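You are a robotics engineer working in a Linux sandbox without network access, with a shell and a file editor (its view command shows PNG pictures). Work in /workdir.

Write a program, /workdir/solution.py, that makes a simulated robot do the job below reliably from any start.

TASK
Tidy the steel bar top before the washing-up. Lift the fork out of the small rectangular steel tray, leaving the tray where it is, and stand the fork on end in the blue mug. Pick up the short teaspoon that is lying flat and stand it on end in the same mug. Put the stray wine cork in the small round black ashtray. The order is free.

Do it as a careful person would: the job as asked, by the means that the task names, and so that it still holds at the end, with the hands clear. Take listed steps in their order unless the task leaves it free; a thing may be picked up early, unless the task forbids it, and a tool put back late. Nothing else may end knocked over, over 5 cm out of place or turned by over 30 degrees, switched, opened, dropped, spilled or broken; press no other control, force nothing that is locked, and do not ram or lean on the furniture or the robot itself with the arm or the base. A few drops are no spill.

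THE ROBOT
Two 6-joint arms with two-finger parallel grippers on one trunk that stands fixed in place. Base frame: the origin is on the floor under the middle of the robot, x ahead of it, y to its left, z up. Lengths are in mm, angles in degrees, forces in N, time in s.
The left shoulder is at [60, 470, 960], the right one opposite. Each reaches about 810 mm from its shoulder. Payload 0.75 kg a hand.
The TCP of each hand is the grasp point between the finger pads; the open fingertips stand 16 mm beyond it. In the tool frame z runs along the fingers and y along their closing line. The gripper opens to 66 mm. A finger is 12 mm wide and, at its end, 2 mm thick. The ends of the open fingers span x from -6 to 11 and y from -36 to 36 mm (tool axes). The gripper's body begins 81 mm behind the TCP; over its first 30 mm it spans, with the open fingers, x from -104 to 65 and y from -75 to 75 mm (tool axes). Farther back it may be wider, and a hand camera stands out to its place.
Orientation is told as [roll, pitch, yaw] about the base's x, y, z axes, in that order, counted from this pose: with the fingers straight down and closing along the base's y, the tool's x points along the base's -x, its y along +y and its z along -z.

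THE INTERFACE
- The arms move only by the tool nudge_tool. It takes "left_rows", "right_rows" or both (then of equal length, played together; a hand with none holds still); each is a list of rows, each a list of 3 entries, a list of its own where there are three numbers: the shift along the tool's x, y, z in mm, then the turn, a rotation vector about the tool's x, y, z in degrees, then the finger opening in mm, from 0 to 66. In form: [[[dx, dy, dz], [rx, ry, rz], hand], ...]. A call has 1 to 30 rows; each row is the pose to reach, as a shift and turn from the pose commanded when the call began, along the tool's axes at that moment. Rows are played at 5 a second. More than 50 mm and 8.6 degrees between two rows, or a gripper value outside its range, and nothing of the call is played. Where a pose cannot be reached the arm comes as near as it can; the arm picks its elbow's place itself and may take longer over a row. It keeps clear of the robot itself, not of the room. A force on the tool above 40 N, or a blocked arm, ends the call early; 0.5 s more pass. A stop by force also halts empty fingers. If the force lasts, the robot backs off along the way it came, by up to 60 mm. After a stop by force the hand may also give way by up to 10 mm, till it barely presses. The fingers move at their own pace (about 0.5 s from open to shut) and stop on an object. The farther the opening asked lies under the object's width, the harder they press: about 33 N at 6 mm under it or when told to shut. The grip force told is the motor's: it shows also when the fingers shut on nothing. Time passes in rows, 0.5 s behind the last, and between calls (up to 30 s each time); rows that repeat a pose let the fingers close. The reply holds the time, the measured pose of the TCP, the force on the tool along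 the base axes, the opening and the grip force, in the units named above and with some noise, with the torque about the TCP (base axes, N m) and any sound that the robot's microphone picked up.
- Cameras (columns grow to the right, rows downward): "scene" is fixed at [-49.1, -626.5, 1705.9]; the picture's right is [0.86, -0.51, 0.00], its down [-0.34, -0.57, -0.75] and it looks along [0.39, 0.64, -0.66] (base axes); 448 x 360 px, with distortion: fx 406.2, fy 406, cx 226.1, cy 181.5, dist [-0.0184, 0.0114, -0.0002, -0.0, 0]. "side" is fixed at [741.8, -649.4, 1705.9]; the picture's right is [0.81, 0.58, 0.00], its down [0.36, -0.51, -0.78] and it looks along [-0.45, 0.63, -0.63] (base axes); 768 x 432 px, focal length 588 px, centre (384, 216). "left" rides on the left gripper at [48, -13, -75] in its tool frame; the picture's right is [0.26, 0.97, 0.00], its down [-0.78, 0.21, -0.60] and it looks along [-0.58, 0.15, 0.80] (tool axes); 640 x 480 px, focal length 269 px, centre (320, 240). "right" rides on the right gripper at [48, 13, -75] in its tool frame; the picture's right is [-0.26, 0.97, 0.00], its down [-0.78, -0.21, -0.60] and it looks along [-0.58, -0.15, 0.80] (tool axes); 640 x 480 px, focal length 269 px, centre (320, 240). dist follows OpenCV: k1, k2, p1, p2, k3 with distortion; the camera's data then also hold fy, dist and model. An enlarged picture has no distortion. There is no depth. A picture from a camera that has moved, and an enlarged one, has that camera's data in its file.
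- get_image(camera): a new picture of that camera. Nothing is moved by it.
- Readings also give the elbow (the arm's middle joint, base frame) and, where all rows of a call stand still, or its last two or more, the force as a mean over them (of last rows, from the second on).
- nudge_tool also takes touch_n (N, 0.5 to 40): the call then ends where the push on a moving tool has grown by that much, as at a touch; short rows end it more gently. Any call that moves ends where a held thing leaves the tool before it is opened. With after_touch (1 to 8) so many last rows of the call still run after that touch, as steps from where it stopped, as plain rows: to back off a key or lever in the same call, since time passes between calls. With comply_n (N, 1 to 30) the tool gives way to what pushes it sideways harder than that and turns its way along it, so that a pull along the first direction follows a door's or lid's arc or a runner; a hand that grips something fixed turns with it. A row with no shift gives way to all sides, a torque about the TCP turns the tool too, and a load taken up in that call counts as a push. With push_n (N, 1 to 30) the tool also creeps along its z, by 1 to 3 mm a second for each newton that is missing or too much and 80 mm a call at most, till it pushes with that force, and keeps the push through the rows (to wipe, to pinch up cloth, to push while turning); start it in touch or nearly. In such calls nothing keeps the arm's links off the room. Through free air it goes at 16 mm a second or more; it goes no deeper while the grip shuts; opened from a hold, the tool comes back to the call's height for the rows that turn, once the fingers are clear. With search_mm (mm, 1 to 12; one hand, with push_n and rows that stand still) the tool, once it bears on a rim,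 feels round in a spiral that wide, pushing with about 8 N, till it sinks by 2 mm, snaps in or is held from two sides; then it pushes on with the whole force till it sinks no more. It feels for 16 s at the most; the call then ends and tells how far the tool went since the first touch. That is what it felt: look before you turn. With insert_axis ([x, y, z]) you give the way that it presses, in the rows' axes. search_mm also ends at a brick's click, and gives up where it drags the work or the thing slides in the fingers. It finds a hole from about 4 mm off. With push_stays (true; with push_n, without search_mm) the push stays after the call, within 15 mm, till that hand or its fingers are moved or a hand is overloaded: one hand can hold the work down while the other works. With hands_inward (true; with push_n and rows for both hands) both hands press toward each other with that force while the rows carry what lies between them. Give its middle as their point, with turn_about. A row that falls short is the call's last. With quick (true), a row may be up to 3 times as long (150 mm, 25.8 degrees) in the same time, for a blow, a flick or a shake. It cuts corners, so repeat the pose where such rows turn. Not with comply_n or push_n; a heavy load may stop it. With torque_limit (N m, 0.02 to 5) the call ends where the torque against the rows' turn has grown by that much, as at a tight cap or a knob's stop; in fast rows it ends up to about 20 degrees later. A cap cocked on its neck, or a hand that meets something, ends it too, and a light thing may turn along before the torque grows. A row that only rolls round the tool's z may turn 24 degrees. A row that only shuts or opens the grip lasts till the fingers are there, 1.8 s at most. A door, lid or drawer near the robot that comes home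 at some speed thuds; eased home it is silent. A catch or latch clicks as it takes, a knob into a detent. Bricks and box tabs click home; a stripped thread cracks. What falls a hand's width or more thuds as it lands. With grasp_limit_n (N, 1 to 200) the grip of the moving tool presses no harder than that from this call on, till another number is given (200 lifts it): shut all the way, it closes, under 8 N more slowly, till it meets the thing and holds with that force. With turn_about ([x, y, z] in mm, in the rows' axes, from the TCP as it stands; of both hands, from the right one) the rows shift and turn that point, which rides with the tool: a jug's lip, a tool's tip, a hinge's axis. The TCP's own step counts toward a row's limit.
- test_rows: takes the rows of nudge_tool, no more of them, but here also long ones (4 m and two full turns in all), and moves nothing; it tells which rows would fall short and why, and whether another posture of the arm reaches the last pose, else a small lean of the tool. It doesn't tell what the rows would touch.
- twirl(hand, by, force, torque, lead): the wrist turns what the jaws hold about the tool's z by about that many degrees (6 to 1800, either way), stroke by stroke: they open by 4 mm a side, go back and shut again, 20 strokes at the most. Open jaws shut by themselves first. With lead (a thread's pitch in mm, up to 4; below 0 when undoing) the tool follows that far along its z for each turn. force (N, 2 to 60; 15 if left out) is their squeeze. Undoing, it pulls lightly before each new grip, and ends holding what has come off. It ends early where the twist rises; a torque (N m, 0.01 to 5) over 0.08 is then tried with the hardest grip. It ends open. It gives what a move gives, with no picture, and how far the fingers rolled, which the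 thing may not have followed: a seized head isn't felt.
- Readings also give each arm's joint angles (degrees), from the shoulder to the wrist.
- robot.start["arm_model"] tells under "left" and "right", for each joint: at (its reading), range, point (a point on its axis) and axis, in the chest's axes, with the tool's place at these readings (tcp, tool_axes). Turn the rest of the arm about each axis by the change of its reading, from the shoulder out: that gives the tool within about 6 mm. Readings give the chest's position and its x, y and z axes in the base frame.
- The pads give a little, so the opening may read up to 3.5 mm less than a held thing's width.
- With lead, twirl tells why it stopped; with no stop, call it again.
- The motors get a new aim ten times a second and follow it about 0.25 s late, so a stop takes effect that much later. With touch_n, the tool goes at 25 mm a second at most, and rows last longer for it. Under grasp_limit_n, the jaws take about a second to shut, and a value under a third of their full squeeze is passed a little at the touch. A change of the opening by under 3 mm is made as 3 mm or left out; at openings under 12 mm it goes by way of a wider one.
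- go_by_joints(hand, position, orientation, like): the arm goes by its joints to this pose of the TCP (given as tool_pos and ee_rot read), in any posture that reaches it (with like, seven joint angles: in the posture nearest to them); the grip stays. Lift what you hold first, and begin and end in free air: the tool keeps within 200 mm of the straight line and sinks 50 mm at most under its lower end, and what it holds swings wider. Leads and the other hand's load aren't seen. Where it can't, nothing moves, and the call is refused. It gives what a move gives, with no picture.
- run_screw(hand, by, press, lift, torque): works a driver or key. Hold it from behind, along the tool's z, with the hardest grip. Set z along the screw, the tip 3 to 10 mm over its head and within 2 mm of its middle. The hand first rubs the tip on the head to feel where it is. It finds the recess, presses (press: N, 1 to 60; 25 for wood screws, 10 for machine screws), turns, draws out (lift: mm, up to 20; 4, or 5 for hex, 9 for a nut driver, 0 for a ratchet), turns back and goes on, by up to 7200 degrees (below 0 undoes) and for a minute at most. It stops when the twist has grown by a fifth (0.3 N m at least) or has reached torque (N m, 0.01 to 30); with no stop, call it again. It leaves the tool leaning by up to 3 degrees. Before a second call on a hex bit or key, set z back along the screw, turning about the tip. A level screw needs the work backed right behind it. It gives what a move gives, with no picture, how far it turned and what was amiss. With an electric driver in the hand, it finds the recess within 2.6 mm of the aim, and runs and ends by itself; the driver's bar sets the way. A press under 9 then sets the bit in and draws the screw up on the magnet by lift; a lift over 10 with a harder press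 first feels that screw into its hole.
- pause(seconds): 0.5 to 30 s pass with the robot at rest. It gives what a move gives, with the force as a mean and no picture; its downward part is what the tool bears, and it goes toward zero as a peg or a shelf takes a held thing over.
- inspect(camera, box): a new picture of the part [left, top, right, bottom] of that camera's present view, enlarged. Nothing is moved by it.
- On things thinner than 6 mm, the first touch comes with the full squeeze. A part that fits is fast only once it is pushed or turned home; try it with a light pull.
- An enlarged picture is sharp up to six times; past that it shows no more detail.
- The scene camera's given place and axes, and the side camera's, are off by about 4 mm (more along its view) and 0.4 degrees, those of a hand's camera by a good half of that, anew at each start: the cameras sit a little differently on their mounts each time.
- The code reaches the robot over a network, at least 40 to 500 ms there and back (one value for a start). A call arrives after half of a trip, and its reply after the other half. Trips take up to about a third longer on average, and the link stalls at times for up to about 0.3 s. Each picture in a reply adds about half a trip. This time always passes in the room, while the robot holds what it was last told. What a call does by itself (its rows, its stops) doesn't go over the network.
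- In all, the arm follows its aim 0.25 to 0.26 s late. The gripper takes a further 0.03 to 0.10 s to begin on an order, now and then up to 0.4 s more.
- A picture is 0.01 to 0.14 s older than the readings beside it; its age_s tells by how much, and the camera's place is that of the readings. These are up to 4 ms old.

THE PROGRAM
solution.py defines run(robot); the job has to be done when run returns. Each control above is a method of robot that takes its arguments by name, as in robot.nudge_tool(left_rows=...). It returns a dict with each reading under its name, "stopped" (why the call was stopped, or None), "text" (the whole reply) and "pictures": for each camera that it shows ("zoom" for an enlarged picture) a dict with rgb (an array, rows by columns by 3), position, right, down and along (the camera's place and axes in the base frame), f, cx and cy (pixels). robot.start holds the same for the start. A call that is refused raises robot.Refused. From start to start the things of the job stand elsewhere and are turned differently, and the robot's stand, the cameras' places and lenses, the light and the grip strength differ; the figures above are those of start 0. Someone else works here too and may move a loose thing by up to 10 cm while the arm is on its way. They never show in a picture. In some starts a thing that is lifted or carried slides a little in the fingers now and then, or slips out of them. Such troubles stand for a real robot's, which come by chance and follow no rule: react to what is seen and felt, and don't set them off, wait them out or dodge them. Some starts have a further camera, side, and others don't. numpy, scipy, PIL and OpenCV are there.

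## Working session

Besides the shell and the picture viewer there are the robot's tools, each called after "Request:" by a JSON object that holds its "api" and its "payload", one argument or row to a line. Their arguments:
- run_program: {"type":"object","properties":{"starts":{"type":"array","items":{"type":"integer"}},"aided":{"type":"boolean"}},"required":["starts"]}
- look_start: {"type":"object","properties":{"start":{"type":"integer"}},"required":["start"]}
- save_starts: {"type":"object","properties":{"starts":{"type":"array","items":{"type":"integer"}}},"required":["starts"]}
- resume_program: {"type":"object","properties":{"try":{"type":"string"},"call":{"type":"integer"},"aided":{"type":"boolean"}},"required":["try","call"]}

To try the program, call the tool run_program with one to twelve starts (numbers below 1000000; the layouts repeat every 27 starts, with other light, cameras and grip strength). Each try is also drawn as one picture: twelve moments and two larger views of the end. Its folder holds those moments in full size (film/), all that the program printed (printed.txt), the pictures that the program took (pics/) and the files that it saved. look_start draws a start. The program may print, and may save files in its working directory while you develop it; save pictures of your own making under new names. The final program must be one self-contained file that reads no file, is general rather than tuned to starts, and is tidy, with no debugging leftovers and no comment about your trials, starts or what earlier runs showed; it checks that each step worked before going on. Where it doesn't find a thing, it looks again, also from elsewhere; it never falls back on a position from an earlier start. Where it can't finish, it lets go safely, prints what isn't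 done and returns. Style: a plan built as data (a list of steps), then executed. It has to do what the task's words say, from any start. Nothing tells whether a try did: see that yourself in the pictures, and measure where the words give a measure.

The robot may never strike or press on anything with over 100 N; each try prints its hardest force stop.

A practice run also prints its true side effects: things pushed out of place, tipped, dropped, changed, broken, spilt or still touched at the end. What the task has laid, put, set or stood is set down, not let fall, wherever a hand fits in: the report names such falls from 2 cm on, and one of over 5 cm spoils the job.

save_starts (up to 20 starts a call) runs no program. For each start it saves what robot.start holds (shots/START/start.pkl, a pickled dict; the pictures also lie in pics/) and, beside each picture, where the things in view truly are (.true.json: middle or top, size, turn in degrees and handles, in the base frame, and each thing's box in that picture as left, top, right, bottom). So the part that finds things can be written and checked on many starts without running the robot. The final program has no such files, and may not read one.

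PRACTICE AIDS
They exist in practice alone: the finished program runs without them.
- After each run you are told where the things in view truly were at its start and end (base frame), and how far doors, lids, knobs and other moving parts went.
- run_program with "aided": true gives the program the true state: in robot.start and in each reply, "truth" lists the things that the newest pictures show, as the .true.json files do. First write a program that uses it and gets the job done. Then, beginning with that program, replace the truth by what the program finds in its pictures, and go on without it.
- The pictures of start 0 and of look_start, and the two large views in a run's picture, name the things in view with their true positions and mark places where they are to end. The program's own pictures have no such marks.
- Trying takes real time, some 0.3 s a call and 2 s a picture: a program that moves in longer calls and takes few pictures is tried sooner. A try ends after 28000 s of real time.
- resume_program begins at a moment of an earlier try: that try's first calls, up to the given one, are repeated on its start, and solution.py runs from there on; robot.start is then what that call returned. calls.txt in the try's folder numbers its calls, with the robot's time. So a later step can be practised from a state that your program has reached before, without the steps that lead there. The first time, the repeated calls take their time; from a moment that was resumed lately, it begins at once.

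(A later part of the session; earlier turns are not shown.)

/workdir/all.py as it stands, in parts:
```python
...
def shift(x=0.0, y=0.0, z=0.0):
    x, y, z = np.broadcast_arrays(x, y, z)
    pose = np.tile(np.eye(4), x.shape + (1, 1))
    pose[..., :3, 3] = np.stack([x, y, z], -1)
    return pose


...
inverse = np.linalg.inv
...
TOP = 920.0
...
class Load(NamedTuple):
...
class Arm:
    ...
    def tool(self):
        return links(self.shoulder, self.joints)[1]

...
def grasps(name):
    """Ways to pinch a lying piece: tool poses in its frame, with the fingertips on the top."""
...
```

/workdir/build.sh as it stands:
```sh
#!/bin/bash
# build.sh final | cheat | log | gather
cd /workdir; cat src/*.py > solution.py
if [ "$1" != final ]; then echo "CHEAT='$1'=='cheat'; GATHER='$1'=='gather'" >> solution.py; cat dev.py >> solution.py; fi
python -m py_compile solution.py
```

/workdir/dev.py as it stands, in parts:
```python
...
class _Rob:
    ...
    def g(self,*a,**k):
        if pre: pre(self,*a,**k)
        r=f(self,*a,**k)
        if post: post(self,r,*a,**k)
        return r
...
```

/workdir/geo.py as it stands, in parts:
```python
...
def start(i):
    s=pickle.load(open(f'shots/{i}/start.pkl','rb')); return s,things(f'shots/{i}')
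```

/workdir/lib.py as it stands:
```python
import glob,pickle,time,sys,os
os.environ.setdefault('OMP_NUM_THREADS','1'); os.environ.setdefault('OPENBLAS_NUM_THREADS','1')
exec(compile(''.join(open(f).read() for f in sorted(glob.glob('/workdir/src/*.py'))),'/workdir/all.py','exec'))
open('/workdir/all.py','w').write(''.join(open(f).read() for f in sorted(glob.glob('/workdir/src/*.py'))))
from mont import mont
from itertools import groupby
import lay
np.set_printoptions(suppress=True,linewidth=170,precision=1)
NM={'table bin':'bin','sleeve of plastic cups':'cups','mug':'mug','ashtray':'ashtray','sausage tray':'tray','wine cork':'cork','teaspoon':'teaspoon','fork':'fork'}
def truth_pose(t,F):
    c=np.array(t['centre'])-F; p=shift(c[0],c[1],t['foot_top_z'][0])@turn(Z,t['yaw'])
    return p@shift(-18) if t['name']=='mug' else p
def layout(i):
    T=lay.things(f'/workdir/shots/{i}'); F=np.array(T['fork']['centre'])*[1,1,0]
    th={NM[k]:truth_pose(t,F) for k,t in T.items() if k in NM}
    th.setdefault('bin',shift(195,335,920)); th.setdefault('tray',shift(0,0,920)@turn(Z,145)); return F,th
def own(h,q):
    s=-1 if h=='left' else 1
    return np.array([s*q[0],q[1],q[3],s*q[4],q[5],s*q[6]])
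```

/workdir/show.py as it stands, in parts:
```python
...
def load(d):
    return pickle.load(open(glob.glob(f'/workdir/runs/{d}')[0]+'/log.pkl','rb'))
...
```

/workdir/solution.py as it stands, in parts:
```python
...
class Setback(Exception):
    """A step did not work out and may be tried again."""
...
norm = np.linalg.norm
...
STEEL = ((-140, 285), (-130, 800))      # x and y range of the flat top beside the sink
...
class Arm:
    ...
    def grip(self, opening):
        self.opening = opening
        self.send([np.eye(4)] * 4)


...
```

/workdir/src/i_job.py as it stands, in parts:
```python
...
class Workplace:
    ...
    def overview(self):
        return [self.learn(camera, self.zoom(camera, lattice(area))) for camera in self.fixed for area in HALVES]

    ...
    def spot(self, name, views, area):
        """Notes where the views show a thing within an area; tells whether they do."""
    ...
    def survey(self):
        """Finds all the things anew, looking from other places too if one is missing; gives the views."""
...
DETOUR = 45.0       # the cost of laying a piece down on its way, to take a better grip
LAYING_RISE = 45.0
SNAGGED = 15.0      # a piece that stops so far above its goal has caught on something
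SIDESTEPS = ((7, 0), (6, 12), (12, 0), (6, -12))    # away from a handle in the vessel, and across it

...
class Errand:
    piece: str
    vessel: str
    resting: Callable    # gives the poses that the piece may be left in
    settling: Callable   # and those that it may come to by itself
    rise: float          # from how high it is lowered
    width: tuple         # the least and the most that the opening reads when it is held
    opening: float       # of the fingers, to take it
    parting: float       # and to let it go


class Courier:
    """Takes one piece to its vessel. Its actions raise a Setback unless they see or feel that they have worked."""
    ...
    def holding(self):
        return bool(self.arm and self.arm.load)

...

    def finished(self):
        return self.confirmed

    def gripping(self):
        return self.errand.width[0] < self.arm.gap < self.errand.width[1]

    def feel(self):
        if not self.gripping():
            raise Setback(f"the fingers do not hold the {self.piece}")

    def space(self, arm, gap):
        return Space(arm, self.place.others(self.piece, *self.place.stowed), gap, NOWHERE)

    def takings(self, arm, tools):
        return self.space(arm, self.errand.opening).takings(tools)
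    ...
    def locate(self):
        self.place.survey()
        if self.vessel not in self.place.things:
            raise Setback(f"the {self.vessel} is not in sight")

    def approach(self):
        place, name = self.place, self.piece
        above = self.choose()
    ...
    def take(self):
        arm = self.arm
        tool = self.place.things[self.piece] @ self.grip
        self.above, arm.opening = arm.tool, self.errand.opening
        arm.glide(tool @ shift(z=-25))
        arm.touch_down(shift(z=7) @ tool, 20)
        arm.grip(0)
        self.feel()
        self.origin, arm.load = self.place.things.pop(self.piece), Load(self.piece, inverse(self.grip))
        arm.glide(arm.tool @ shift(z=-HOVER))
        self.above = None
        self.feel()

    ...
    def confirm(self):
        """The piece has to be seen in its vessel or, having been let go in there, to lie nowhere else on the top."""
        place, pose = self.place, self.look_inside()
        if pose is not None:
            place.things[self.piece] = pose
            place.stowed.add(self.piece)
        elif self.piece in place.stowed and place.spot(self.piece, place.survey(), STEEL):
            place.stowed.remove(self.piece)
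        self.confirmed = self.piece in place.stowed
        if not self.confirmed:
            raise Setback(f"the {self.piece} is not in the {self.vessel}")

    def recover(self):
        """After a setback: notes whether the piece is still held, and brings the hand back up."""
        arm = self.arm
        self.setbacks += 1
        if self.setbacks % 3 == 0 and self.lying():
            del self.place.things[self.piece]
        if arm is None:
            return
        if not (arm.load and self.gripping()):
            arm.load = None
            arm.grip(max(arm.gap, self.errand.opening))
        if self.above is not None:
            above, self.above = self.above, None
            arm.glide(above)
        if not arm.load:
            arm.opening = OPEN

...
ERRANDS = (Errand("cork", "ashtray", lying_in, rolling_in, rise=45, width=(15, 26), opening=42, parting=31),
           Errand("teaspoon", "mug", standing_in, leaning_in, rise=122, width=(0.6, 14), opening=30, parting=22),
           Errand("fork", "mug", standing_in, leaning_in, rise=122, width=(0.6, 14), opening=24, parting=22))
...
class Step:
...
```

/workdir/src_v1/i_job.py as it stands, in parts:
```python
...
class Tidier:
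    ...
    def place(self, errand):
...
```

Request:
{"api": "run_program", "payload": {
  "starts": [77,83,88],
  "aided": true
}}

```text
start 77: the program ran to its end; ended at 436 s after 226 calls; force stops 0; side effects: none; picture: runs/022_start77/film.png
truly, at the start (base frame, mm): fork middle [470.0, -180.0, 935.0], turned 178.0 degrees; mug middle [587.0, -10.0, 968.0], turned 0.0 degrees; teaspoon middle [421.0, -2.0, 927.0], turned 160.0 degrees; wine cork middle [486.0, 259.0, 931.0], turned 94.0 degrees; ashtray middle [388.0, 139.0, 934.0], turned 64.0 degrees; cherry beer tap middle [520.0, 275.0, 1275.0], turned to -0.0 degrees (shut 0.0, open 50.0); dark beer tap middle [520.0, 385.0, 1275.0], turned to 0.0 degrees (shut 0.0, open 50.0); sleeve of plastic cups middle [575.0, 300.0, 1020.0], turned 0.0 degrees; sink spout middle [652.0, -552.0, 1035.0], turned to -26.0 degrees (shut -42.0, open 42.0); sausage tray middle [470.0, -180.0, 932.0], turned 145.0 degrees; table bin middle [665.0, 155.0, 1005.0], turned 0.0 degrees; spray bottle trigger middle [675.0, 363.0, 1113.0], turned to -0.0 degrees (shut 0.0, open 20.0)
truly, at the end (base frame, mm): fork middle [577.0, 16.0, 1008.0], turned -114.0 degrees; mug middle [587.0, -10.0, 968.0], turned 0.0 degrees; teaspoon middle [586.0, 11.0, 993.0], turned -117.0 degrees; wine cork middle [385.0, 141.0, 939.0], turned 61.0 degrees; ashtray middle [388.0, 139.0, 934.0], turned 64.0 degrees; dark beer tap middle [520.0, 385.0, 1275.0], turned to 0.0 degrees (shut 0.0, open 50.0); white beer tap middle [520.0, 585.0, 1275.0], turned to -0.0 degrees (shut 0.0, open 50.0); cherry beer tap middle [520.0, 275.0, 1275.0], turned to -0.0 degrees (shut 0.0, open 50.0); sleeve of plastic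 cups middle [575.0, 300.0, 1020.0], turned 0.0 degrees; sink spout middle [652.0, -552.0, 1035.0], turned to -26.0 degrees (shut -42.0, open 42.0); sausage tray middle [471.0, -177.0, 932.0], turned 146.0 degrees
truly, parts that move: cherry beer tap turns from 0 (shut) to 50 (open) degrees: -0 at the start, -0 to -0 on the way, -0 at the end; dark beer tap turns from 0 (shut) to 50 (open) degrees: 0 at the start, 0 to 0 on the way, 0 at the end; sink spout turns from -42 (shut) to 42 (open) degrees: -26 at the start, -26 to -26 on the way, -26 at the end; spray bottle trigger turns from 0 (shut) to 20 (open) degrees: -0 at the start, -0 to -0 on the way, -0 at the end; white beer tap turns from 0 (shut) to 50 (open) degrees: -0 at the start, -0 to -0 on the way, -0 at the end; hot tap turns from 0 (shut) to 180 (open) degrees: 0 at the start, 0 to 0 on the way, 0 at the end
cork inside 0.34
teaspoon inside 0.17
Setback: [161 bring fork] the right arm stopped: stopped in row 9 (right hand): the held thing left the tool; the commanded pose is now the measured one
fork inside 0.19
cpu 69 calls 226

start 83: the program ran to its end; ended at 228 s after 148 calls; force stops 0; side effects: none; picture: runs/022_start83/film.png
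truly, at the start (base frame, mm): fork middle [420.0, -230.0, 935.0], turned 178.0 degrees; mug middle [537.0, -60.0, 968.0], turned 0.0 degrees; teaspoon middle [396.0, -75.0, 927.0], turned 5.0 degrees; wine cork middle [326.0, -11.0, 931.0], turned -156.0 degrees; ashtray middle [435.0, 129.0, 934.0], turned 60.0 degrees; white beer tap middle [470.0, 535.0, 1275.0], turned to -0.0 degrees (shut 0.0, open 50.0); dark beer tap middle [470.0, 335.0, 1275.0], turned to 0.0 degrees (shut 0.0, open 50.0); sausage tray middle [420.0, -230.0, 932.0], turned 145.0 degrees; cherry beer tap middle [470.0, 225.0, 1275.0], turned to -0.0 degrees (shut 0.0, open 50.0); sleeve of plastic cups middle [525.0, 250.0, 1020.0], turned 0.0 degrees; spray bottle middle [635.0, 285.0, 1039.0], turned -70.0 degrees
truly, at the end (base frame, mm): fork middle [527.0, -35.0, 1007.0], turned -109.0 degrees; mug middle [537.0, -60.0, 968.0], turned 0.0 degrees; teaspoon middle [536.0, -36.0, 994.0], turned -151.0 degrees; wine cork middle [435.0, 126.0, 939.0], turned -147.0 degrees; ashtray middle [435.0, 129.0, 934.0], turned 60.0 degrees; white beer tap middle [470.0, 535.0, 1275.0], turned to -0.0 degrees (shut 0.0, open 50.0); dark beer tap middle [470.0, 335.0, 1275.0], turned to 0.0 degrees (shut 0.0, open 50.0); cherry beer tap middle [470.0, 225.0, 1275.0], turned to -0.0 degrees (shut 0.0, open 50.0); sleeve of plastic cups middle [525.0, 250.0, 1020.0], turned 0.0 degrees; sink spout middle [602.0, -602.0, 1035.0], turned to -26.0 degrees (shut -42.0, open 42.0); sausage tray middle [420.0, -230.0, 932.0], turned 145.0 degrees; spray bottle middle [635.0, 285.0, 1039.0], turned -70.0 degrees
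truly, parts that move: white beer tap turns from 0 (shut) to 50 (open) degrees: -0 at the start, -0 to -0 on the way, -0 at the end; dark beer tap turns from 0 (shut) to 50 (open) degrees: 0 at the start, 0 to 0 on the way, 0 at the end; cherry beer tap turns from 0 (shut) to 50 (open) degrees: -0 at the start, -0 to -0 on the way, -0 at the end; sink spout turns from -42 (shut) to 42 (open) degrees: -26 at the start, -26 to -26 on the way, -26 at the end; hot tap turns from 0 (shut) to 180 (open) degrees: 0 at the start, 0 to 0 on the way, 0 at the end; spray bottle trigger turns from 0 (shut) to 20 (open) degrees: -0 at the start, -0 to -0 on the way, -0 at the end
cork inside 0.33
teaspoon inside 0.19
fork inside 0.27
cpu 45 calls 148

start 88: the program ran to its end; ended at 293 s after 170 calls; force stops 0; side effects: none; picture: runs/022_start88/film.png
truly, at the start (base frame, mm): fork middle [470.0, -130.0, 935.0], turned 178.0 degrees; mug middle [587.0, 40.0, 968.0], turned 0.0 degrees; teaspoon middle [444.0, 33.0, 927.0], turned -1.0 degrees; wine cork middle [517.0, 172.0, 931.0], turned -61.0 degrees; ashtray middle [367.0, 380.0, 934.0], turned 166.0 degrees; cherry beer tap middle [520.0, 325.0, 1275.0], turned to -0.0 degrees (shut 0.0, open 50.0); dark beer tap middle [520.0, 435.0, 1275.0], turned to 0.0 degrees (shut 0.0, open 50.0); sleeve of plastic cups middle [575.0, 350.0, 1020.0], turned 0.0 degrees; sink spout middle [652.0, -502.0, 1035.0], turned to -26.0 degrees (shut -42.0, open 42.0); table bin middle [665.0, 205.0, 1005.0], turned 0.0 degrees; sausage tray middle [470.0, -130.0, 932.0], turned 145.0 degrees; spray bottle trigger middle [675.0, 413.0, 1113.0], turned to -0.0 degrees (shut 0.0, open 20.0)
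truly, at the end (base frame, mm): fork middle [590.0, 57.0, 1008.0], turned -148.0 degrees; mug middle [587.0, 40.0, 968.0], turned 0.0 degrees; teaspoon middle [594.0, 34.0, 990.0], turned 110.0 degrees; wine cork middle [363.0, 383.0, 939.0], turned -180.0 degrees; ashtray middle [367.0, 379.0, 934.0], turned 166.0 degrees; dark beer tap middle [520.0, 435.0, 1275.0], turned to 0.0 degrees (shut 0.0, open 50.0); cherry beer tap middle [520.0, 325.0, 1275.0], turned to -0.0 degrees (shut 0.0, open 50.0); white beer tap middle [520.0, 635.0, 1275.0], turned to -0.0 degrees (shut 0.0, open 50.0); sleeve of plastic cups middle [575.0, 350.0, 1020.0], turned 0.0 degrees; sink spout middle [652.0, -502.0, 1035.0], turned to -26.0 degrees (shut -42.0, open 42.0); spray bottle trigger middle [675.0, 413.0, 1113.0], turned to -0.0 degrees (shut 0.0, open 20.0); amber beer tap middle [520.0, 790.0, 1275.0], turned to 0.0 degrees (shut 0.0, open 50.0); spray bottle middle [685.0, 385.0, 1039.0], turned -70.0 degrees
truly, parts that move: cherry beer tap turns from 0 (shut) to 50 (open) degrees: -0 at the start, -0 to -0 on the way, -0 at the end; dark beer tap turns from 0 (shut) to 50 (open) degrees: 0 at the start, 0 to 0 on the way, 0 at the end; sink spout turns from -42 (shut) to 42 (open) degrees: -26 at the start, -26 to -26 on the way, -26 at the end; spray bottle trigger turns from 0 (shut) to 20 (open) degrees: -0 at the start, -0 to -0 on the way, -0 at the end; white beer tap turns from 0 (shut) to 50 (open) degrees: -0 at the start, -0 to -0 on the way, -0 at the end; amber beer tap turns from 0 (shut) to 50 (open) degrees: 0 at the start, 0 to 0 on the way, 0 at the end; hot tap turns from 0 (shut) to 180 (open) degrees: 0 at the start, 0 to 0 on the way, 0 at the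 end
cork inside 0.22
teaspoon inside 0.2
fork inside 0.27
cpu 49 calls 170
```

```bash
cd /workdir; python3 - <<'E'
from PIL import Image, ImageDraw
import glob,os
W,H=320,240
runs=['020_start77','020_start83','020_start87','020_start88','020_start82']
im=Image.new('RGB',(W*5,H*len(runs)))
for r,run in enumerate(runs):
    fs=[f for f in sorted(glob.glob(f'runs/{run}/pics/*.png'))]
    hand=[f for f in fs if f.endswith(('left.png','right.png')) and int(os.path.basename(f)[:3])>28][:5]
    for i,f in enumerate(hand):
        a=Image.open(f).convert('RGB').resize((W,H)); ImageDraw.Draw(a).text((3,3),run[4:]+' '+os.path.basename(f),fill='yellow'); im.paste(a,(i*W,r*H))
im.save('v/a.png')
E
```

```text
(no output)
```

View /workdir/v/a.png

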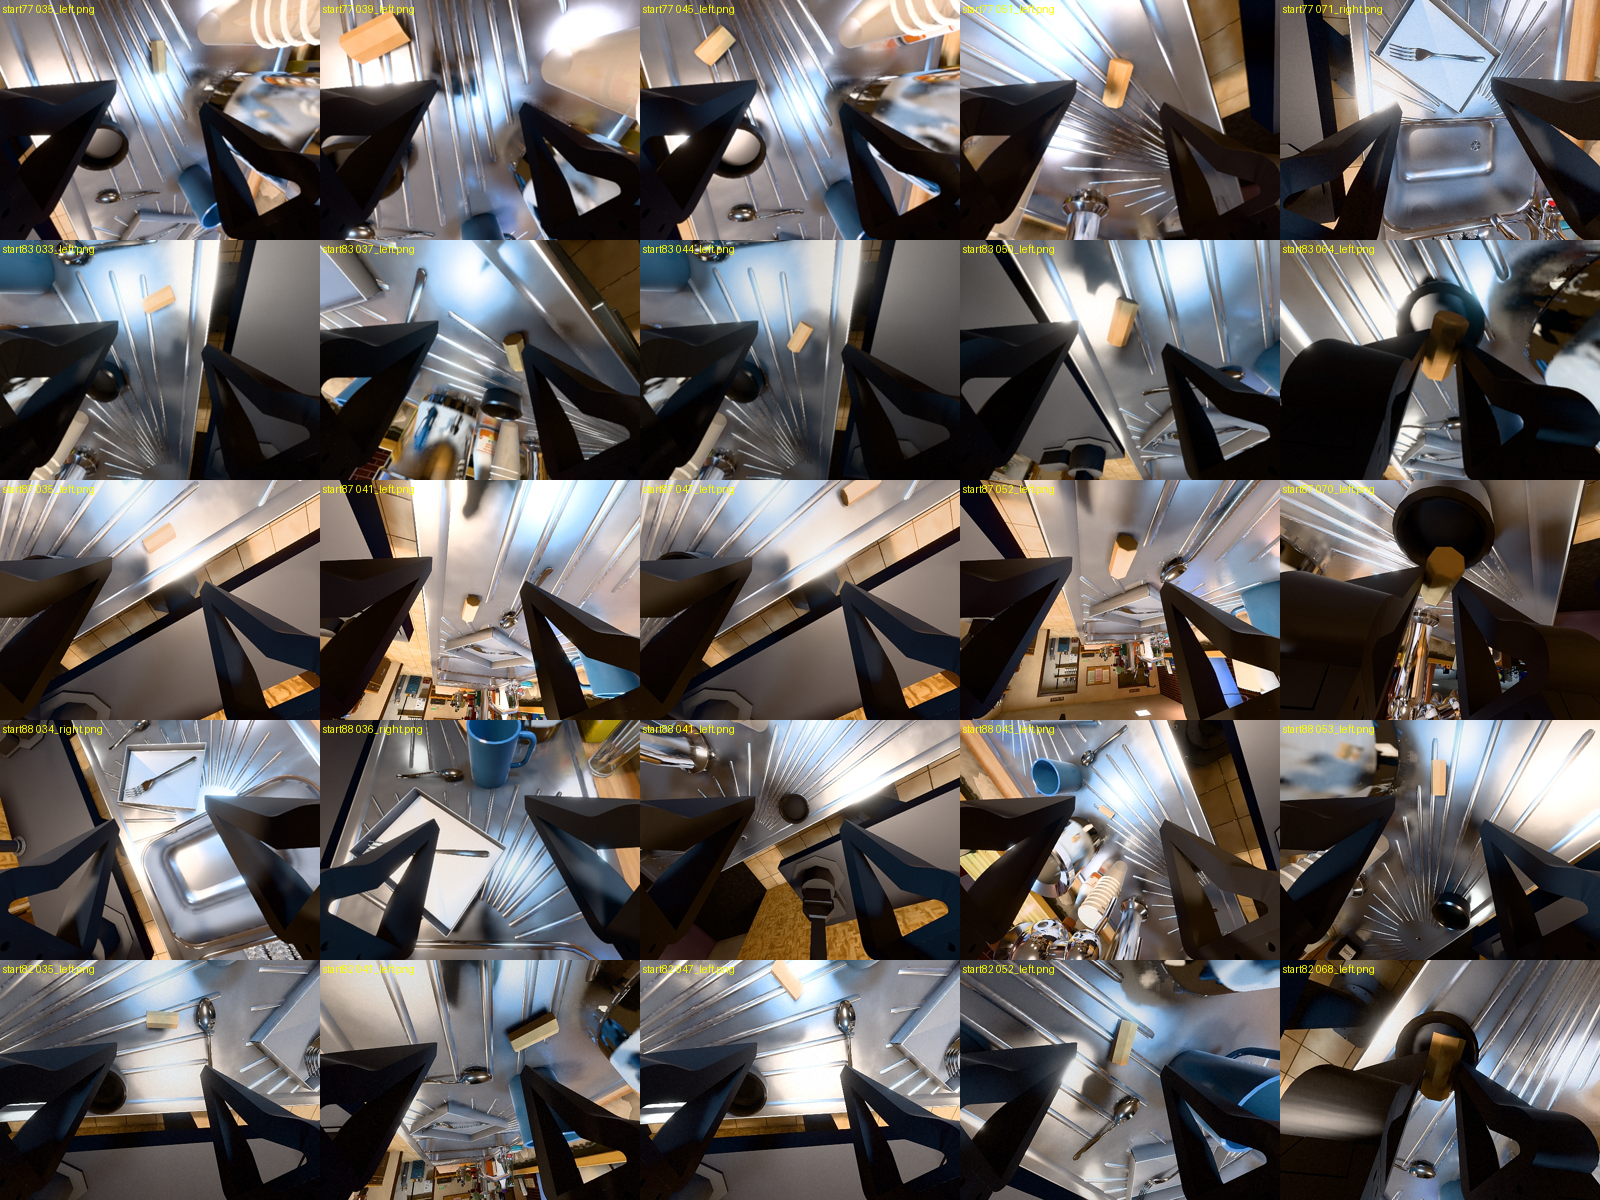

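```bash
cd /workdir; python3 - <<'E'
p='src/i_job.py'; s=open(p).read()
def rep(old,new):
    global s
    assert s.count(old)==1,old; s=s.replace(old,new)
rep('''LAYING_RISE = 45.0
''','''LAYING_RISE = 45.0
EMPTY = 0.6         # the most that the opening reads with nothing between the fingers
''')
rep('''the opening reads when it is held
''','''the opening reads when it is taken well
''')
rep('''    def finished(self):
        return self.confirmed

    def gripping(self):
        return self.errand.width[0] < self.arm.gap < self.errand.width[1]

    def feel(self):
        if not self.gripping():
            raise Setback(f"the fingers do not hold the {self.piece}")
''','''    def finished(self):
        return self.confirmed

    def inside(self):
        things = self.place.things
        return {self.piece, self.vessel} <= set(things) and norm((things[self.piece] - things[self.vessel])[:2, 3]) < 20

    def gripping(self):
        return self.holding() and self.arm.gap > EMPTY

    def feel(self):
        if not self.gripping():
            raise Setback(f"the fingers no longer hold the {self.piece}")
''')
rep('''            raise Setback(f"the {self.vessel} is not in sight")
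''','''            raise Setback(f"the {self.vessel} is not in sight")
        if self.inside():
            self.place.stowed.add(self.piece)
''')
rep('''        arm.grip(0)
        self.feel()
''','''        arm.grip(0)
        if not self.errand.width[0] < arm.gap < self.errand.width[1]:
            raise Setback(f"the fingers have not closed on the {self.piece}")
''')
rep('''place.spot(self.piece, place.survey(), STEEL):
''','''place.spot(self.piece, place.survey(), STEEL) and not self.inside():
''')
rep('''        if not (arm.load and self.gripping()):
''','''        if not self.gripping():
''')
s=s.replace('width=(0.6, 14)','width=(EMPTY, 14)')
open(p,'w').write(s)
E
./build.sh final; diff final_v4.py solution.py; awk 'length>120' solution.py
```

```text
1265a1266
> EMPTY = 0.6         # the most that the opening reads with nothing between the fingers
1277c1278
<     width: tuple         # the least and the most that the opening reads when it is held
---
>     width: tuple         # the least and the most that the opening reads when it is taken well
1310a1312,1315
>     def inside(self):
>         things = self.place.things
>         return {self.piece, self.vessel} <= set(things) and norm((things[self.piece] - things[self.vessel])[:2, 3]) < 20
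> 
1312c1317
<         return self.errand.width[0] < self.arm.gap < self.errand.width[1]
---
>         return self.holding() and self.arm.gap > EMPTY
1316c1321
<             raise Setback(f"the fingers do not hold the {self.piece}")
---
>             raise Setback(f"the fingers no longer hold the {self.piece}")
1395a1401,1402
>         if self.inside():
>             self.place.stowed.add(self.piece)
1417c1424,1425
<         self.feel()
---
>         if not self.errand.width[0] < arm.gap < self.errand.width[1]:
>             raise Setback(f"the fingers have not closed on the {self.piece}")
1490c1498
<         elif self.piece in place.stowed and place.spot(self.piece, place.survey(), STEEL):
---
>         elif self.piece in place.stowed and place.spot(self.piece, place.survey(), STEEL) and not self.inside():
1504c1512
<         if not (arm.load and self.gripping()):
---
>         if not self.gripping():
1524,1525c1532,1533
<            Errand("teaspoon", "mug", standing_in, leaning_in, rise=122, width=(0.6, 14), opening=30, parting=22),
<            Errand("fork", "mug", standing_in, leaning_in, rise=122, width=(0.6, 14), opening=24, parting=22))
---
>            Errand("teaspoon", "mug", standing_in, leaning_in, rise=122, width=(EMPTY, 14), opening=30, parting=22),
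>            Errand("fork", "mug", standing_in, leaning_in, rise=122, width=(EMPTY, 14), opening=24, parting=22))
```

```bash
cd /workdir; cat > t59.py <<'E'
from show import *
R={'fork':[],'teaspoon':[]}
for d in sorted(sum([glob.glob('/workdir/runs/'+g) for g in sys.argv[1:]],[])):
    try: L=pickle.load(open(d+'/log.pkl','rb'))
    except Exception: continue
    for n in R:
        e=[c['truth'][n] for c in L['calls'] if n in c['truth']][-1]
        m=[c['truth']['mug'] for c in L['calls'] if 'mug' in c['truth']][-1]
        R[n].append((e['centre'][2],e['tilt'],round(norm((np.array(e['centre'])-truth_pose(m,np.zeros(3))[:3,3])[:2])),e['foot_top_z']))
for n in R: print(n,sorted(R[n]))
print(e)
E
python3 t59.py '01[3-8]*' '022*'
```

```text
fork [(1006.0, 132, 28, [926.0, 1086.0]), (1007.0, 61, 25, [917.0, 1098.0]), (1007.0, 61, 26, [917.0, 1097.0]), (1007.0, 61, 26, [917.0, 1097.0]), (1007.0, 61, 26, [917.0, 1098.0]), (1007.0, 61, 26, [917.0, 1098.0]), (1007.0, 61, 26, [917.0, 1098.0]), (1007.0, 61, 26, [917.0, 1098.0]), (1007.0, 61, 27, [917.0, 1097.0]), (1007.0, 61, 27, [917.0, 1098.0]), (1007.0, 61, 27, [917.0, 1098.0]), (1007.0, 61, 28, [917.0, 1098.0]), (1007.0, 61, 28, [917.0, 1098.0]), (1008.0, 61, 26, [917.0, 1098.0]), (1008.0, 61, 26, [917.0, 1098.0]), (1008.0, 61, 27, [917.0, 1098.0]), (1008.0, 61, 27, [917.0, 1098.0]), (1008.0, 61, 27, [917.0, 1099.0]), (1008.0, 61, 27, [917.0, 1100.0]), (1008.0, 62, 26, [917.0, 1100.0]), (1008.0, 62, 27, [917.0, 1099.0]), (1008.0, 62, 28, [917.0, 1099.0]), (1009.0, 62, 27, [917.0, 1100.0]), (1010.0, 65, 20, [918.0, 1103.0]), (1011.0, 66, 20, [918.0, 1105.0]), (1012.0, 65, 23, [918.0, 1106.0]), (1012.0, 125, 33, [926.0, 1099.0]), (1031.0, 44, 49, [955.0, 1108.0])]
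teaspoon [(989.0, 113, 23, [921.0, 1057.0]), (990.0, 71, 26, [920.0, 1060.0]), (990.0, 73, 23, [920.0, 1060.0]), (990.0, 74, 25, [920.0, 1061.0]), (990.0, 117, 22, [924.0, 1055.0]), (991.0, 70, 24, [923.0, 1059.0]), (991.0, 71, 24, [922.0, 1060.0]), (991.0, 82, 27, [920.0, 1062.0]), (992.0, 71, 23, [923.0, 1060.0]), (992.0, 73, 25, [922.0, 1061.0]), (992.0, 74, 26, [922.0, 1062.0]), (992.0, 85, 28, [921.0, 1064.0]), (993.0, 74, 27, [923.0, 1062.0]), (993.0, 74, 28, [923.0, 1062.0]), (993.0, 74, 28, [923.0, 1062.0]), (993.0, 75, 26, [923.0, 1063.0]), (993.0, 75, 27, [923.0, 1062.0]), (993.0, 75, 27, [923.0, 1063.0]), (993.0, 75, 28, [923.0, 1063.0]), (993.0, 76, 28, [923.0, 1063.0]), (993.0, 76, 28, [923.0, 1063.0]), (993.0, 76, 28, [923.0, 1063.0]), (993.0, 76, 28, [923.0, 1063.0]), (994.0, 79, 29, [923.0, 1065.0]), (994.0, 80, 28, [923.0, 1065.0]), (994.0, 81, 28, [923.0, 1065.0]), (994.0, 81, 30, [922.0, 1065.0]), (995.0, 81, 30, [924.0, 1065.0])]
{'name': 'teaspoon', 'centre': [594.0, 34.0, 990.0], 'size': [140.0, 29.0, 14.0], 'yaw': 110.0, 'tilt': 71, 'foot_top_z': [920.0, 1060.0], 'handles': [[597.0, 27.0, 1008.0]]}
```

View /workdir/runs/020_start85/film.png

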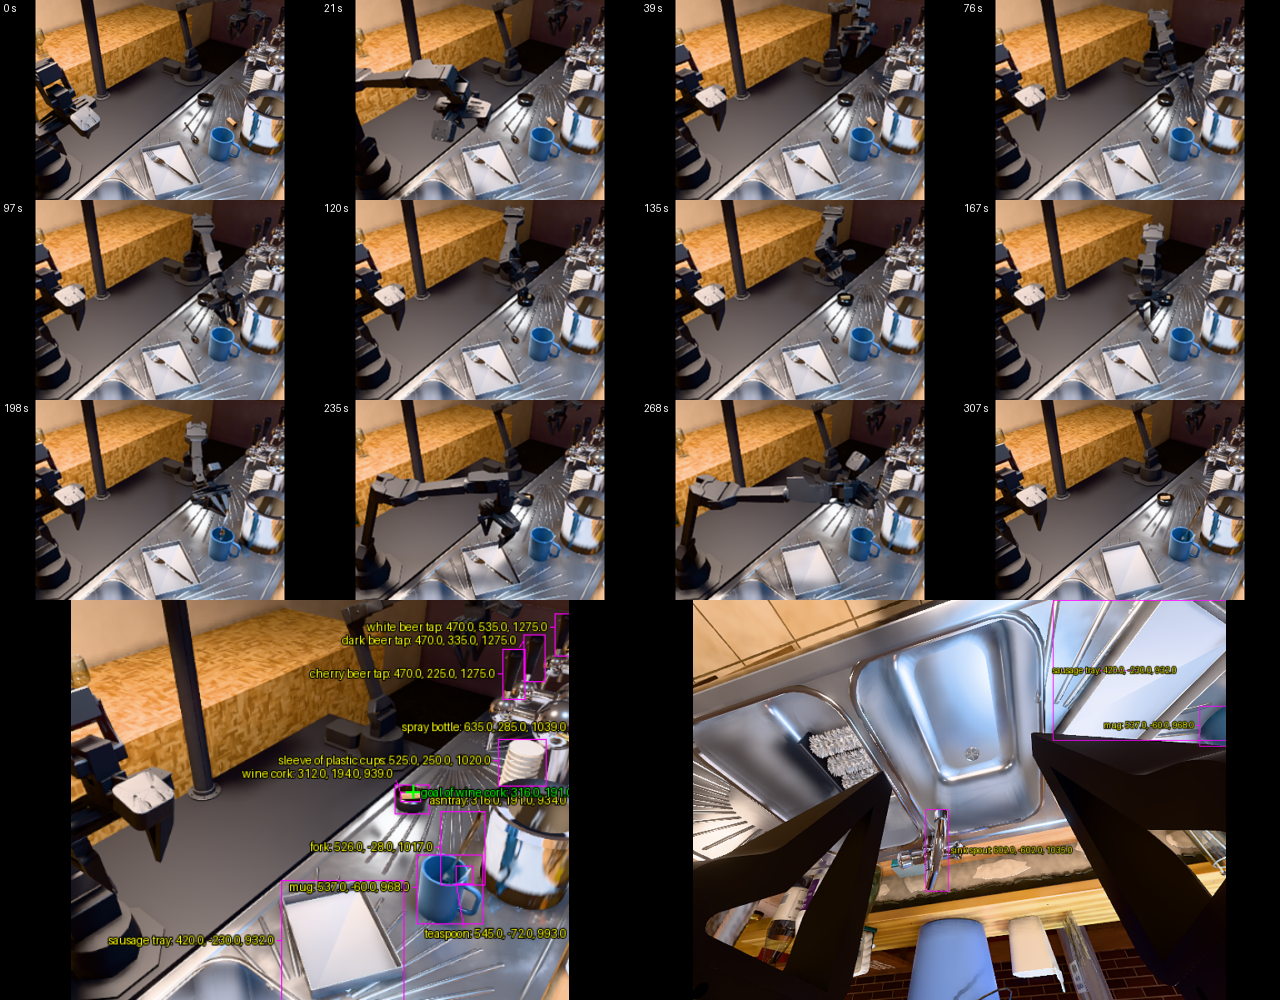

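```bash
cd /workdir; tail -32 runs/020_start85/calls.txt | awk '{printf "%s:%s:%s ", $1,$2,substr($4,1,3)}'; echo; python3 t46.py '0[12][2468]*' | awk -F'|' '{print $3}' | sort -k5 -n | uniq | awk '{printf "%s/%s/%s ", $5,$7,$12}'; cat > solution.py <<'E'
def run(robot):
    r=robot.get_image(camera='scene')
    print([(t['name'],t['centre'],t.get('tilt'),t['foot_top_z']) for t in r.get('truth',[]) if t['name'] in('fork','teaspoon')])
E
```

```text
119:248.3:nud 120:250.3:nud 121:251.6:nud 122:252.8:nud 123:254.1:nud 124:255.3:nud 125:256.6:nud 126:258.5:nud 127:261.0:nud 128:268.2:nud 129:268.6:get 130:269.3:ins 131:269.8:ins 132:273.1:nud 133:275.5:nud 134:276.8:nud 135:278.1:nud 136:279.3:nud 137:280.6:nud 138:281.8:nud 139:282.1:get 140:282.8:ins 141:283.4:ins 142:285.8:nud 143:287.9:nud 144:290.2:nud 145:294.5:nud 146:298.6:nud 147:299.0:get 148:299.9:ins 149:300.4:ins 150:306.7:nud 
-3.5/1026/1012 -3.0/1025/1010 -3.0/1029/1008 -2.8/1025/1007 -2.5/1028/1007 -2.4/1024/1023 -2.2/1022/1008 -1.9/1022/1009 -1.7/1024/1007 -1.7/1026/1007 -1.5/1028/1010 -1.4/1023/1007 -1.2/1025/1007 -1.2/1026/1008 -1.0/1022/1007 -1.0/1023/1008 -1.0/1024/1007 -1.0/1024/1007 -0.9/1024/1011 -0.9/1024/1007 -0.9/1027/1012 -0.7/1024/1008 -0.5/1021/1007 -0.5/1023/1008 -0.5/1023/1006 -0.4/1020/1007 -0.4/1023/1007 -0.4/1023/1008 // 0.1/1024/1008 0.2/1022/1008 0.4/1023/1011 0.6/1024/1024 1.5/1025/1008 2.8/1024/1024 3.7/1023/1007 4.2/1020/1008 6.3/1030/1011 10.8/1040/1006 32.2/1070/1011 38.9/1065/1031 
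```

Request:
{"api": "resume_program", "payload": {
  "try": "020_start85",
  "call": 150,
  "aided": true
}}

```text
start 85: the program ran to its end; ended at 307 s after 1 calls; force stops 0; side effects: none; picture: runs/023_start85/film.png
truly, at the start (base frame, mm): fork middle [420.0, -230.0, 935.0], turned 178.0 degrees; mug middle [537.0, -60.0, 968.0], turned 0.0 degrees; teaspoon middle [381.0, -33.0, 927.0], turned -36.0 degrees; wine cork middle [483.0, 122.0, 931.0], turned 155.0 degrees; ashtray middle [318.0, 191.0, 934.0], turned -102.0 degrees; white beer tap middle [470.0, 535.0, 1275.0], turned to -0.0 degrees (shut 0.0, open 50.0); dark beer tap middle [470.0, 335.0, 1275.0], turned to 0.0 degrees (shut 0.0, open 50.0); cherry beer tap middle [470.0, 225.0, 1275.0], turned to -0.0 degrees (shut 0.0, open 50.0); sleeve of plastic cups middle [525.0, 250.0, 1020.0], turned 0.0 degrees; sink spout middle [602.0, -602.0, 1035.0], turned to -26.0 degrees (shut -42.0, open 42.0); sausage tray middle [420.0, -230.0, 932.0], turned 145.0 degrees; spray bottle trigger middle [625.0, 313.0, 1113.0], turned to -0.0 degrees (shut 0.0, open 20.0); spray bottle middle [635.0, 285.0, 1039.0], turned -70.0 degrees; hot tap middle [679.0, -581.0, 967.0], turned to 0.0 degrees (shut 0.0, open 180.0)
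truly, at the end (base frame, mm): fork middle [526.0, -28.0, 1017.0], turned -113.0 degrees; mug middle [537.0, -60.0, 968.0], turned 0.0 degrees; teaspoon middle [545.0, -72.0, 993.0], turned 167.0 degrees; wine cork middle [312.0, 194.0, 939.0], turned -136.0 degrees; ashtray middle [316.0, 191.0, 934.0], turned -104.0 degrees; white beer tap middle [470.0, 535.0, 1275.0], turned to -0.0 degrees (shut 0.0, open 50.0); dark beer tap middle [470.0, 335.0, 1275.0], turned to 0.0 degrees (shut 0.0, open 50.0); cherry beer tap middle [470.0, 225.0, 1275.0], turned to -0.0 degrees (shut 0.0, open 50.0); sleeve of plastic cups middle [525.0, 250.0, 1020.0], turned 0.0 degrees; sink spout middle [602.0, -602.0, 1035.0], turned to -26.0 degrees (shut -42.0, open 42.0); spray bottle trigger middle [625.0, 313.0, 1113.0], turned to -0.0 degrees (shut 0.0, open 20.0); sausage tray middle [420.0, -230.0, 932.0], turned 145.0 degrees; spray bottle middle [635.0, 285.0, 1039.0], turned -70.0 degrees
truly, parts that move: white beer tap turns from 0 (shut) to 50 (open) degrees: -0 at the start, -0 to -0 on the way, -0 at the end; dark beer tap turns from 0 (shut) to 50 (open) degrees: 0 at the start, 0 to 0 on the way, 0 at the end; cherry beer tap turns from 0 (shut) to 50 (open) degrees: -0 at the start, -0 to -0 on the way, -0 at the end; sink spout turns from -42 (shut) to 42 (open) degrees: -26 at the start, -26 to -26 on the way, -26 at the end; spray bottle trigger turns from 0 (shut) to 20 (open) degrees: -0 at the start, -0 to -0 on the way, -0 at the end; hot tap turns from 0 (shut) to 180 (open) degrees: 0 at the start, 0 to 0 on the way, 0 at the end
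[('fork', [526.0, -28.0, 1017.0], 72, [920.0, 1113.0]), ('teaspoon', [545.0, -72.0, 993.0], 76, [923.0, 1063.0])]
```

```bash
cd /workdir; ./build.sh final
```

```text
(no output)
```

```bash
cd /workdir; ./build.sh final; cat >> solution.py <<'E'

_plan=make_plan
def make_plan(place):
    plan=_plan(place); arm=place.arms['left']
    if arm.gap<20:
        arm.opening=0
        def adopt():
            c=plan[1].finished.__self__; g=grasps('cork')
            k=np.argmin(norm(g.poses[:,2,:3]-arm.tool[2,:3],axis=1))
            c.arm,c.grip=arm,g.poses[k]; c.origin=shift(0,330,TOP); arm.load=Load('cork',inverse(c.grip))
            place.spot('ashtray',place.overview(),STEEL); print('adopted at gap',arm.gap,'ashtray' in place.things)
        plan.insert(1,Step('adopt',[(lambda:None,always)])); plan[1],plan[2]=plan[2],plan[1]
        first=plan[0]; plan[0]=Step(first.title,first.actions+[(adopt,always)])
    return plan[:3]+plan[-1:]
_run=run
def run(robot):
    pics={}
    for c in ('scene','side','left','right'): pics.update(robot.get_image(camera=c)['pictures'])
    robot.start['pictures']=pics
    _rel=Courier.release
    def rel(s):
        print('release at',[(t['centre']) for t in robot.get_image(camera='left').get('truth',[]) if t['name']=='wine cork'],'gap',s.arm.gap); _rel(s)
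    Courier.release=rel
    _run(robot); print('end')
E
python3 -m py_compile solution.py
```

```text
(no output)
```

Request:
{"api": "resume_program", "payload": {
  "try": "020_start77",
  "call": 52,
  "aided": true
}}

```text
start 77: the program ran to its end; ended at 173 s after 46 calls; force stops 0; side effects: none; picture: runs/024_start77/film.png
truly, at the start (base frame, mm): fork middle [470.0, -180.0, 935.0], turned 178.0 degrees; mug middle [587.0, -10.0, 968.0], turned 0.0 degrees; teaspoon middle [421.0, -2.0, 927.0], turned 160.0 degrees; wine cork middle [486.0, 259.0, 931.0], turned 94.0 degrees; ashtray middle [388.0, 139.0, 934.0], turned 64.0 degrees; cherry beer tap middle [520.0, 275.0, 1275.0], turned to -0.0 degrees (shut 0.0, open 50.0); dark beer tap middle [520.0, 385.0, 1275.0], turned to 0.0 degrees (shut 0.0, open 50.0); sleeve of plastic cups middle [575.0, 300.0, 1020.0], turned 0.0 degrees; sink spout middle [652.0, -552.0, 1035.0], turned to -26.0 degrees (shut -42.0, open 42.0); sausage tray middle [470.0, -180.0, 932.0], turned 145.0 degrees; table bin middle [665.0, 155.0, 1005.0], turned 0.0 degrees; spray bottle trigger middle [675.0, 363.0, 1113.0], turned to -0.0 degrees (shut 0.0, open 20.0)
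truly, at the end (base frame, mm): fork middle [470.0, -180.0, 935.0], turned 178.0 degrees; mug middle [587.0, -10.0, 968.0], turned 0.0 degrees; teaspoon middle [421.0, -2.0, 927.0], turned 160.0 degrees; wine cork middle [390.0, 140.0, 939.0], turned -149.0 degrees; ashtray middle [385.0, 143.0, 934.0], turned 63.0 degrees; dark beer tap middle [520.0, 385.0, 1275.0], turned to 0.0 degrees (shut 0.0, open 50.0); white beer tap middle [520.0, 585.0, 1275.0], turned to -0.0 degrees (shut 0.0, open 50.0); cherry beer tap middle [520.0, 275.0, 1275.0], turned to -0.0 degrees (shut 0.0, open 50.0); sleeve of plastic cups middle [575.0, 300.0, 1020.0], turned 0.0 degrees; sink spout middle [652.0, -552.0, 1035.0], turned to -26.0 degrees (shut -42.0, open 42.0); sausage tray middle [470.0, -180.0, 932.0], turned 145.0 degrees
truly, parts that move: cherry beer tap turns from 0 (shut) to 50 (open) degrees: -0 at the start, -0 to -0 on the way, -0 at the end; dark beer tap turns from 0 (shut) to 50 (open) degrees: 0 at the start, 0 to 0 on the way, 0 at the end; sink spout turns from -42 (shut) to 42 (open) degrees: -26 at the start, -26 to -26 on the way, -26 at the end; spray bottle trigger turns from 0 (shut) to 20 (open) degrees: -0 at the start, -0 to -0 on the way, -0 at the end; white beer tap turns from 0 (shut) to 50 (open) degrees: -0 at the start, -0 to -0 on the way, -0 at the end
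adopted at gap 14.9 True
release at [[390.0, 141.0, 959.0]] gap 14.9
end
```

Request:
{"api": "resume_program", "payload": {
  "try": "020_start77",
  "call": 64
}}

```text
start 77: the program ran to its end; ended at 217 s after 35 calls; force stops 0; side effects: none; picture: runs/025_start77/film.png
truly, at the start (base frame, mm): fork middle [470.0, -180.0, 935.0], turned 178.0 degrees; mug middle [587.0, -10.0, 968.0], turned 0.0 degrees; teaspoon middle [421.0, -2.0, 927.0], turned 160.0 degrees; wine cork middle [486.0, 259.0, 931.0], turned 94.0 degrees; ashtray middle [388.0, 139.0, 934.0], turned 64.0 degrees; cherry beer tap middle [520.0, 275.0, 1275.0], turned to -0.0 degrees (shut 0.0, open 50.0); dark beer tap middle [520.0, 385.0, 1275.0], turned to 0.0 degrees (shut 0.0, open 50.0); sleeve of plastic cups middle [575.0, 300.0, 1020.0], turned 0.0 degrees; sink spout middle [652.0, -552.0, 1035.0], turned to -26.0 degrees (shut -42.0, open 42.0); sausage tray middle [470.0, -180.0, 932.0], turned 145.0 degrees; table bin middle [665.0, 155.0, 1005.0], turned 0.0 degrees; spray bottle trigger middle [675.0, 363.0, 1113.0], turned to -0.0 degrees (shut 0.0, open 20.0)
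truly, at the end (base frame, mm): fork middle [470.0, -180.0, 935.0], turned 178.0 degrees; mug middle [587.0, -10.0, 968.0], turned 0.0 degrees; teaspoon middle [421.0, -2.0, 927.0], turned 160.0 degrees; wine cork middle [388.0, 140.0, 939.0], turned -149.0 degrees; ashtray middle [388.0, 139.0, 934.0], turned 64.0 degrees; dark beer tap middle [520.0, 385.0, 1275.0], turned to 0.0 degrees (shut 0.0, open 50.0); white beer tap middle [520.0, 585.0, 1275.0], turned to -0.0 degrees (shut 0.0, open 50.0); cherry beer tap middle [520.0, 275.0, 1275.0], turned to -0.0 degrees (shut 0.0, open 50.0); sleeve of plastic cups middle [575.0, 300.0, 1020.0], turned 0.0 degrees; sink spout middle [652.0, -552.0, 1035.0], turned to -26.0 degrees (shut -42.0, open 42.0); sausage tray middle [470.0, -180.0, 932.0], turned 145.0 degrees
truly, parts that move: cherry beer tap turns from 0 (shut) to 50 (open) degrees: -0 at the start, -0 to -0 on the way, -0 at the end; dark beer tap turns from 0 (shut) to 50 (open) degrees: 0 at the start, 0 to 0 on the way, 0 at the end; sink spout turns from -42 (shut) to 42 (open) degrees: -26 at the start, -26 to -26 on the way, -26 at the end; spray bottle trigger turns from 0 (shut) to 20 (open) degrees: -0 at the start, -0 to -0 on the way, -0 at the end; white beer tap turns from 0 (shut) to 50 (open) degrees: -0 at the start, -0 to -0 on the way, -0 at the end; hot tap turns from 0 (shut) to 180 (open) degrees: 0 at the start, 0 to 0 on the way, 0 at the end
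end
```

```bash
cd /workdir; ./build.sh final; tail -5 solution.py
```

```text
            undone.append(step)
            if step.vital:
                break
    for step in undone + plan:
        print(f"Not done: {step.title}")
```

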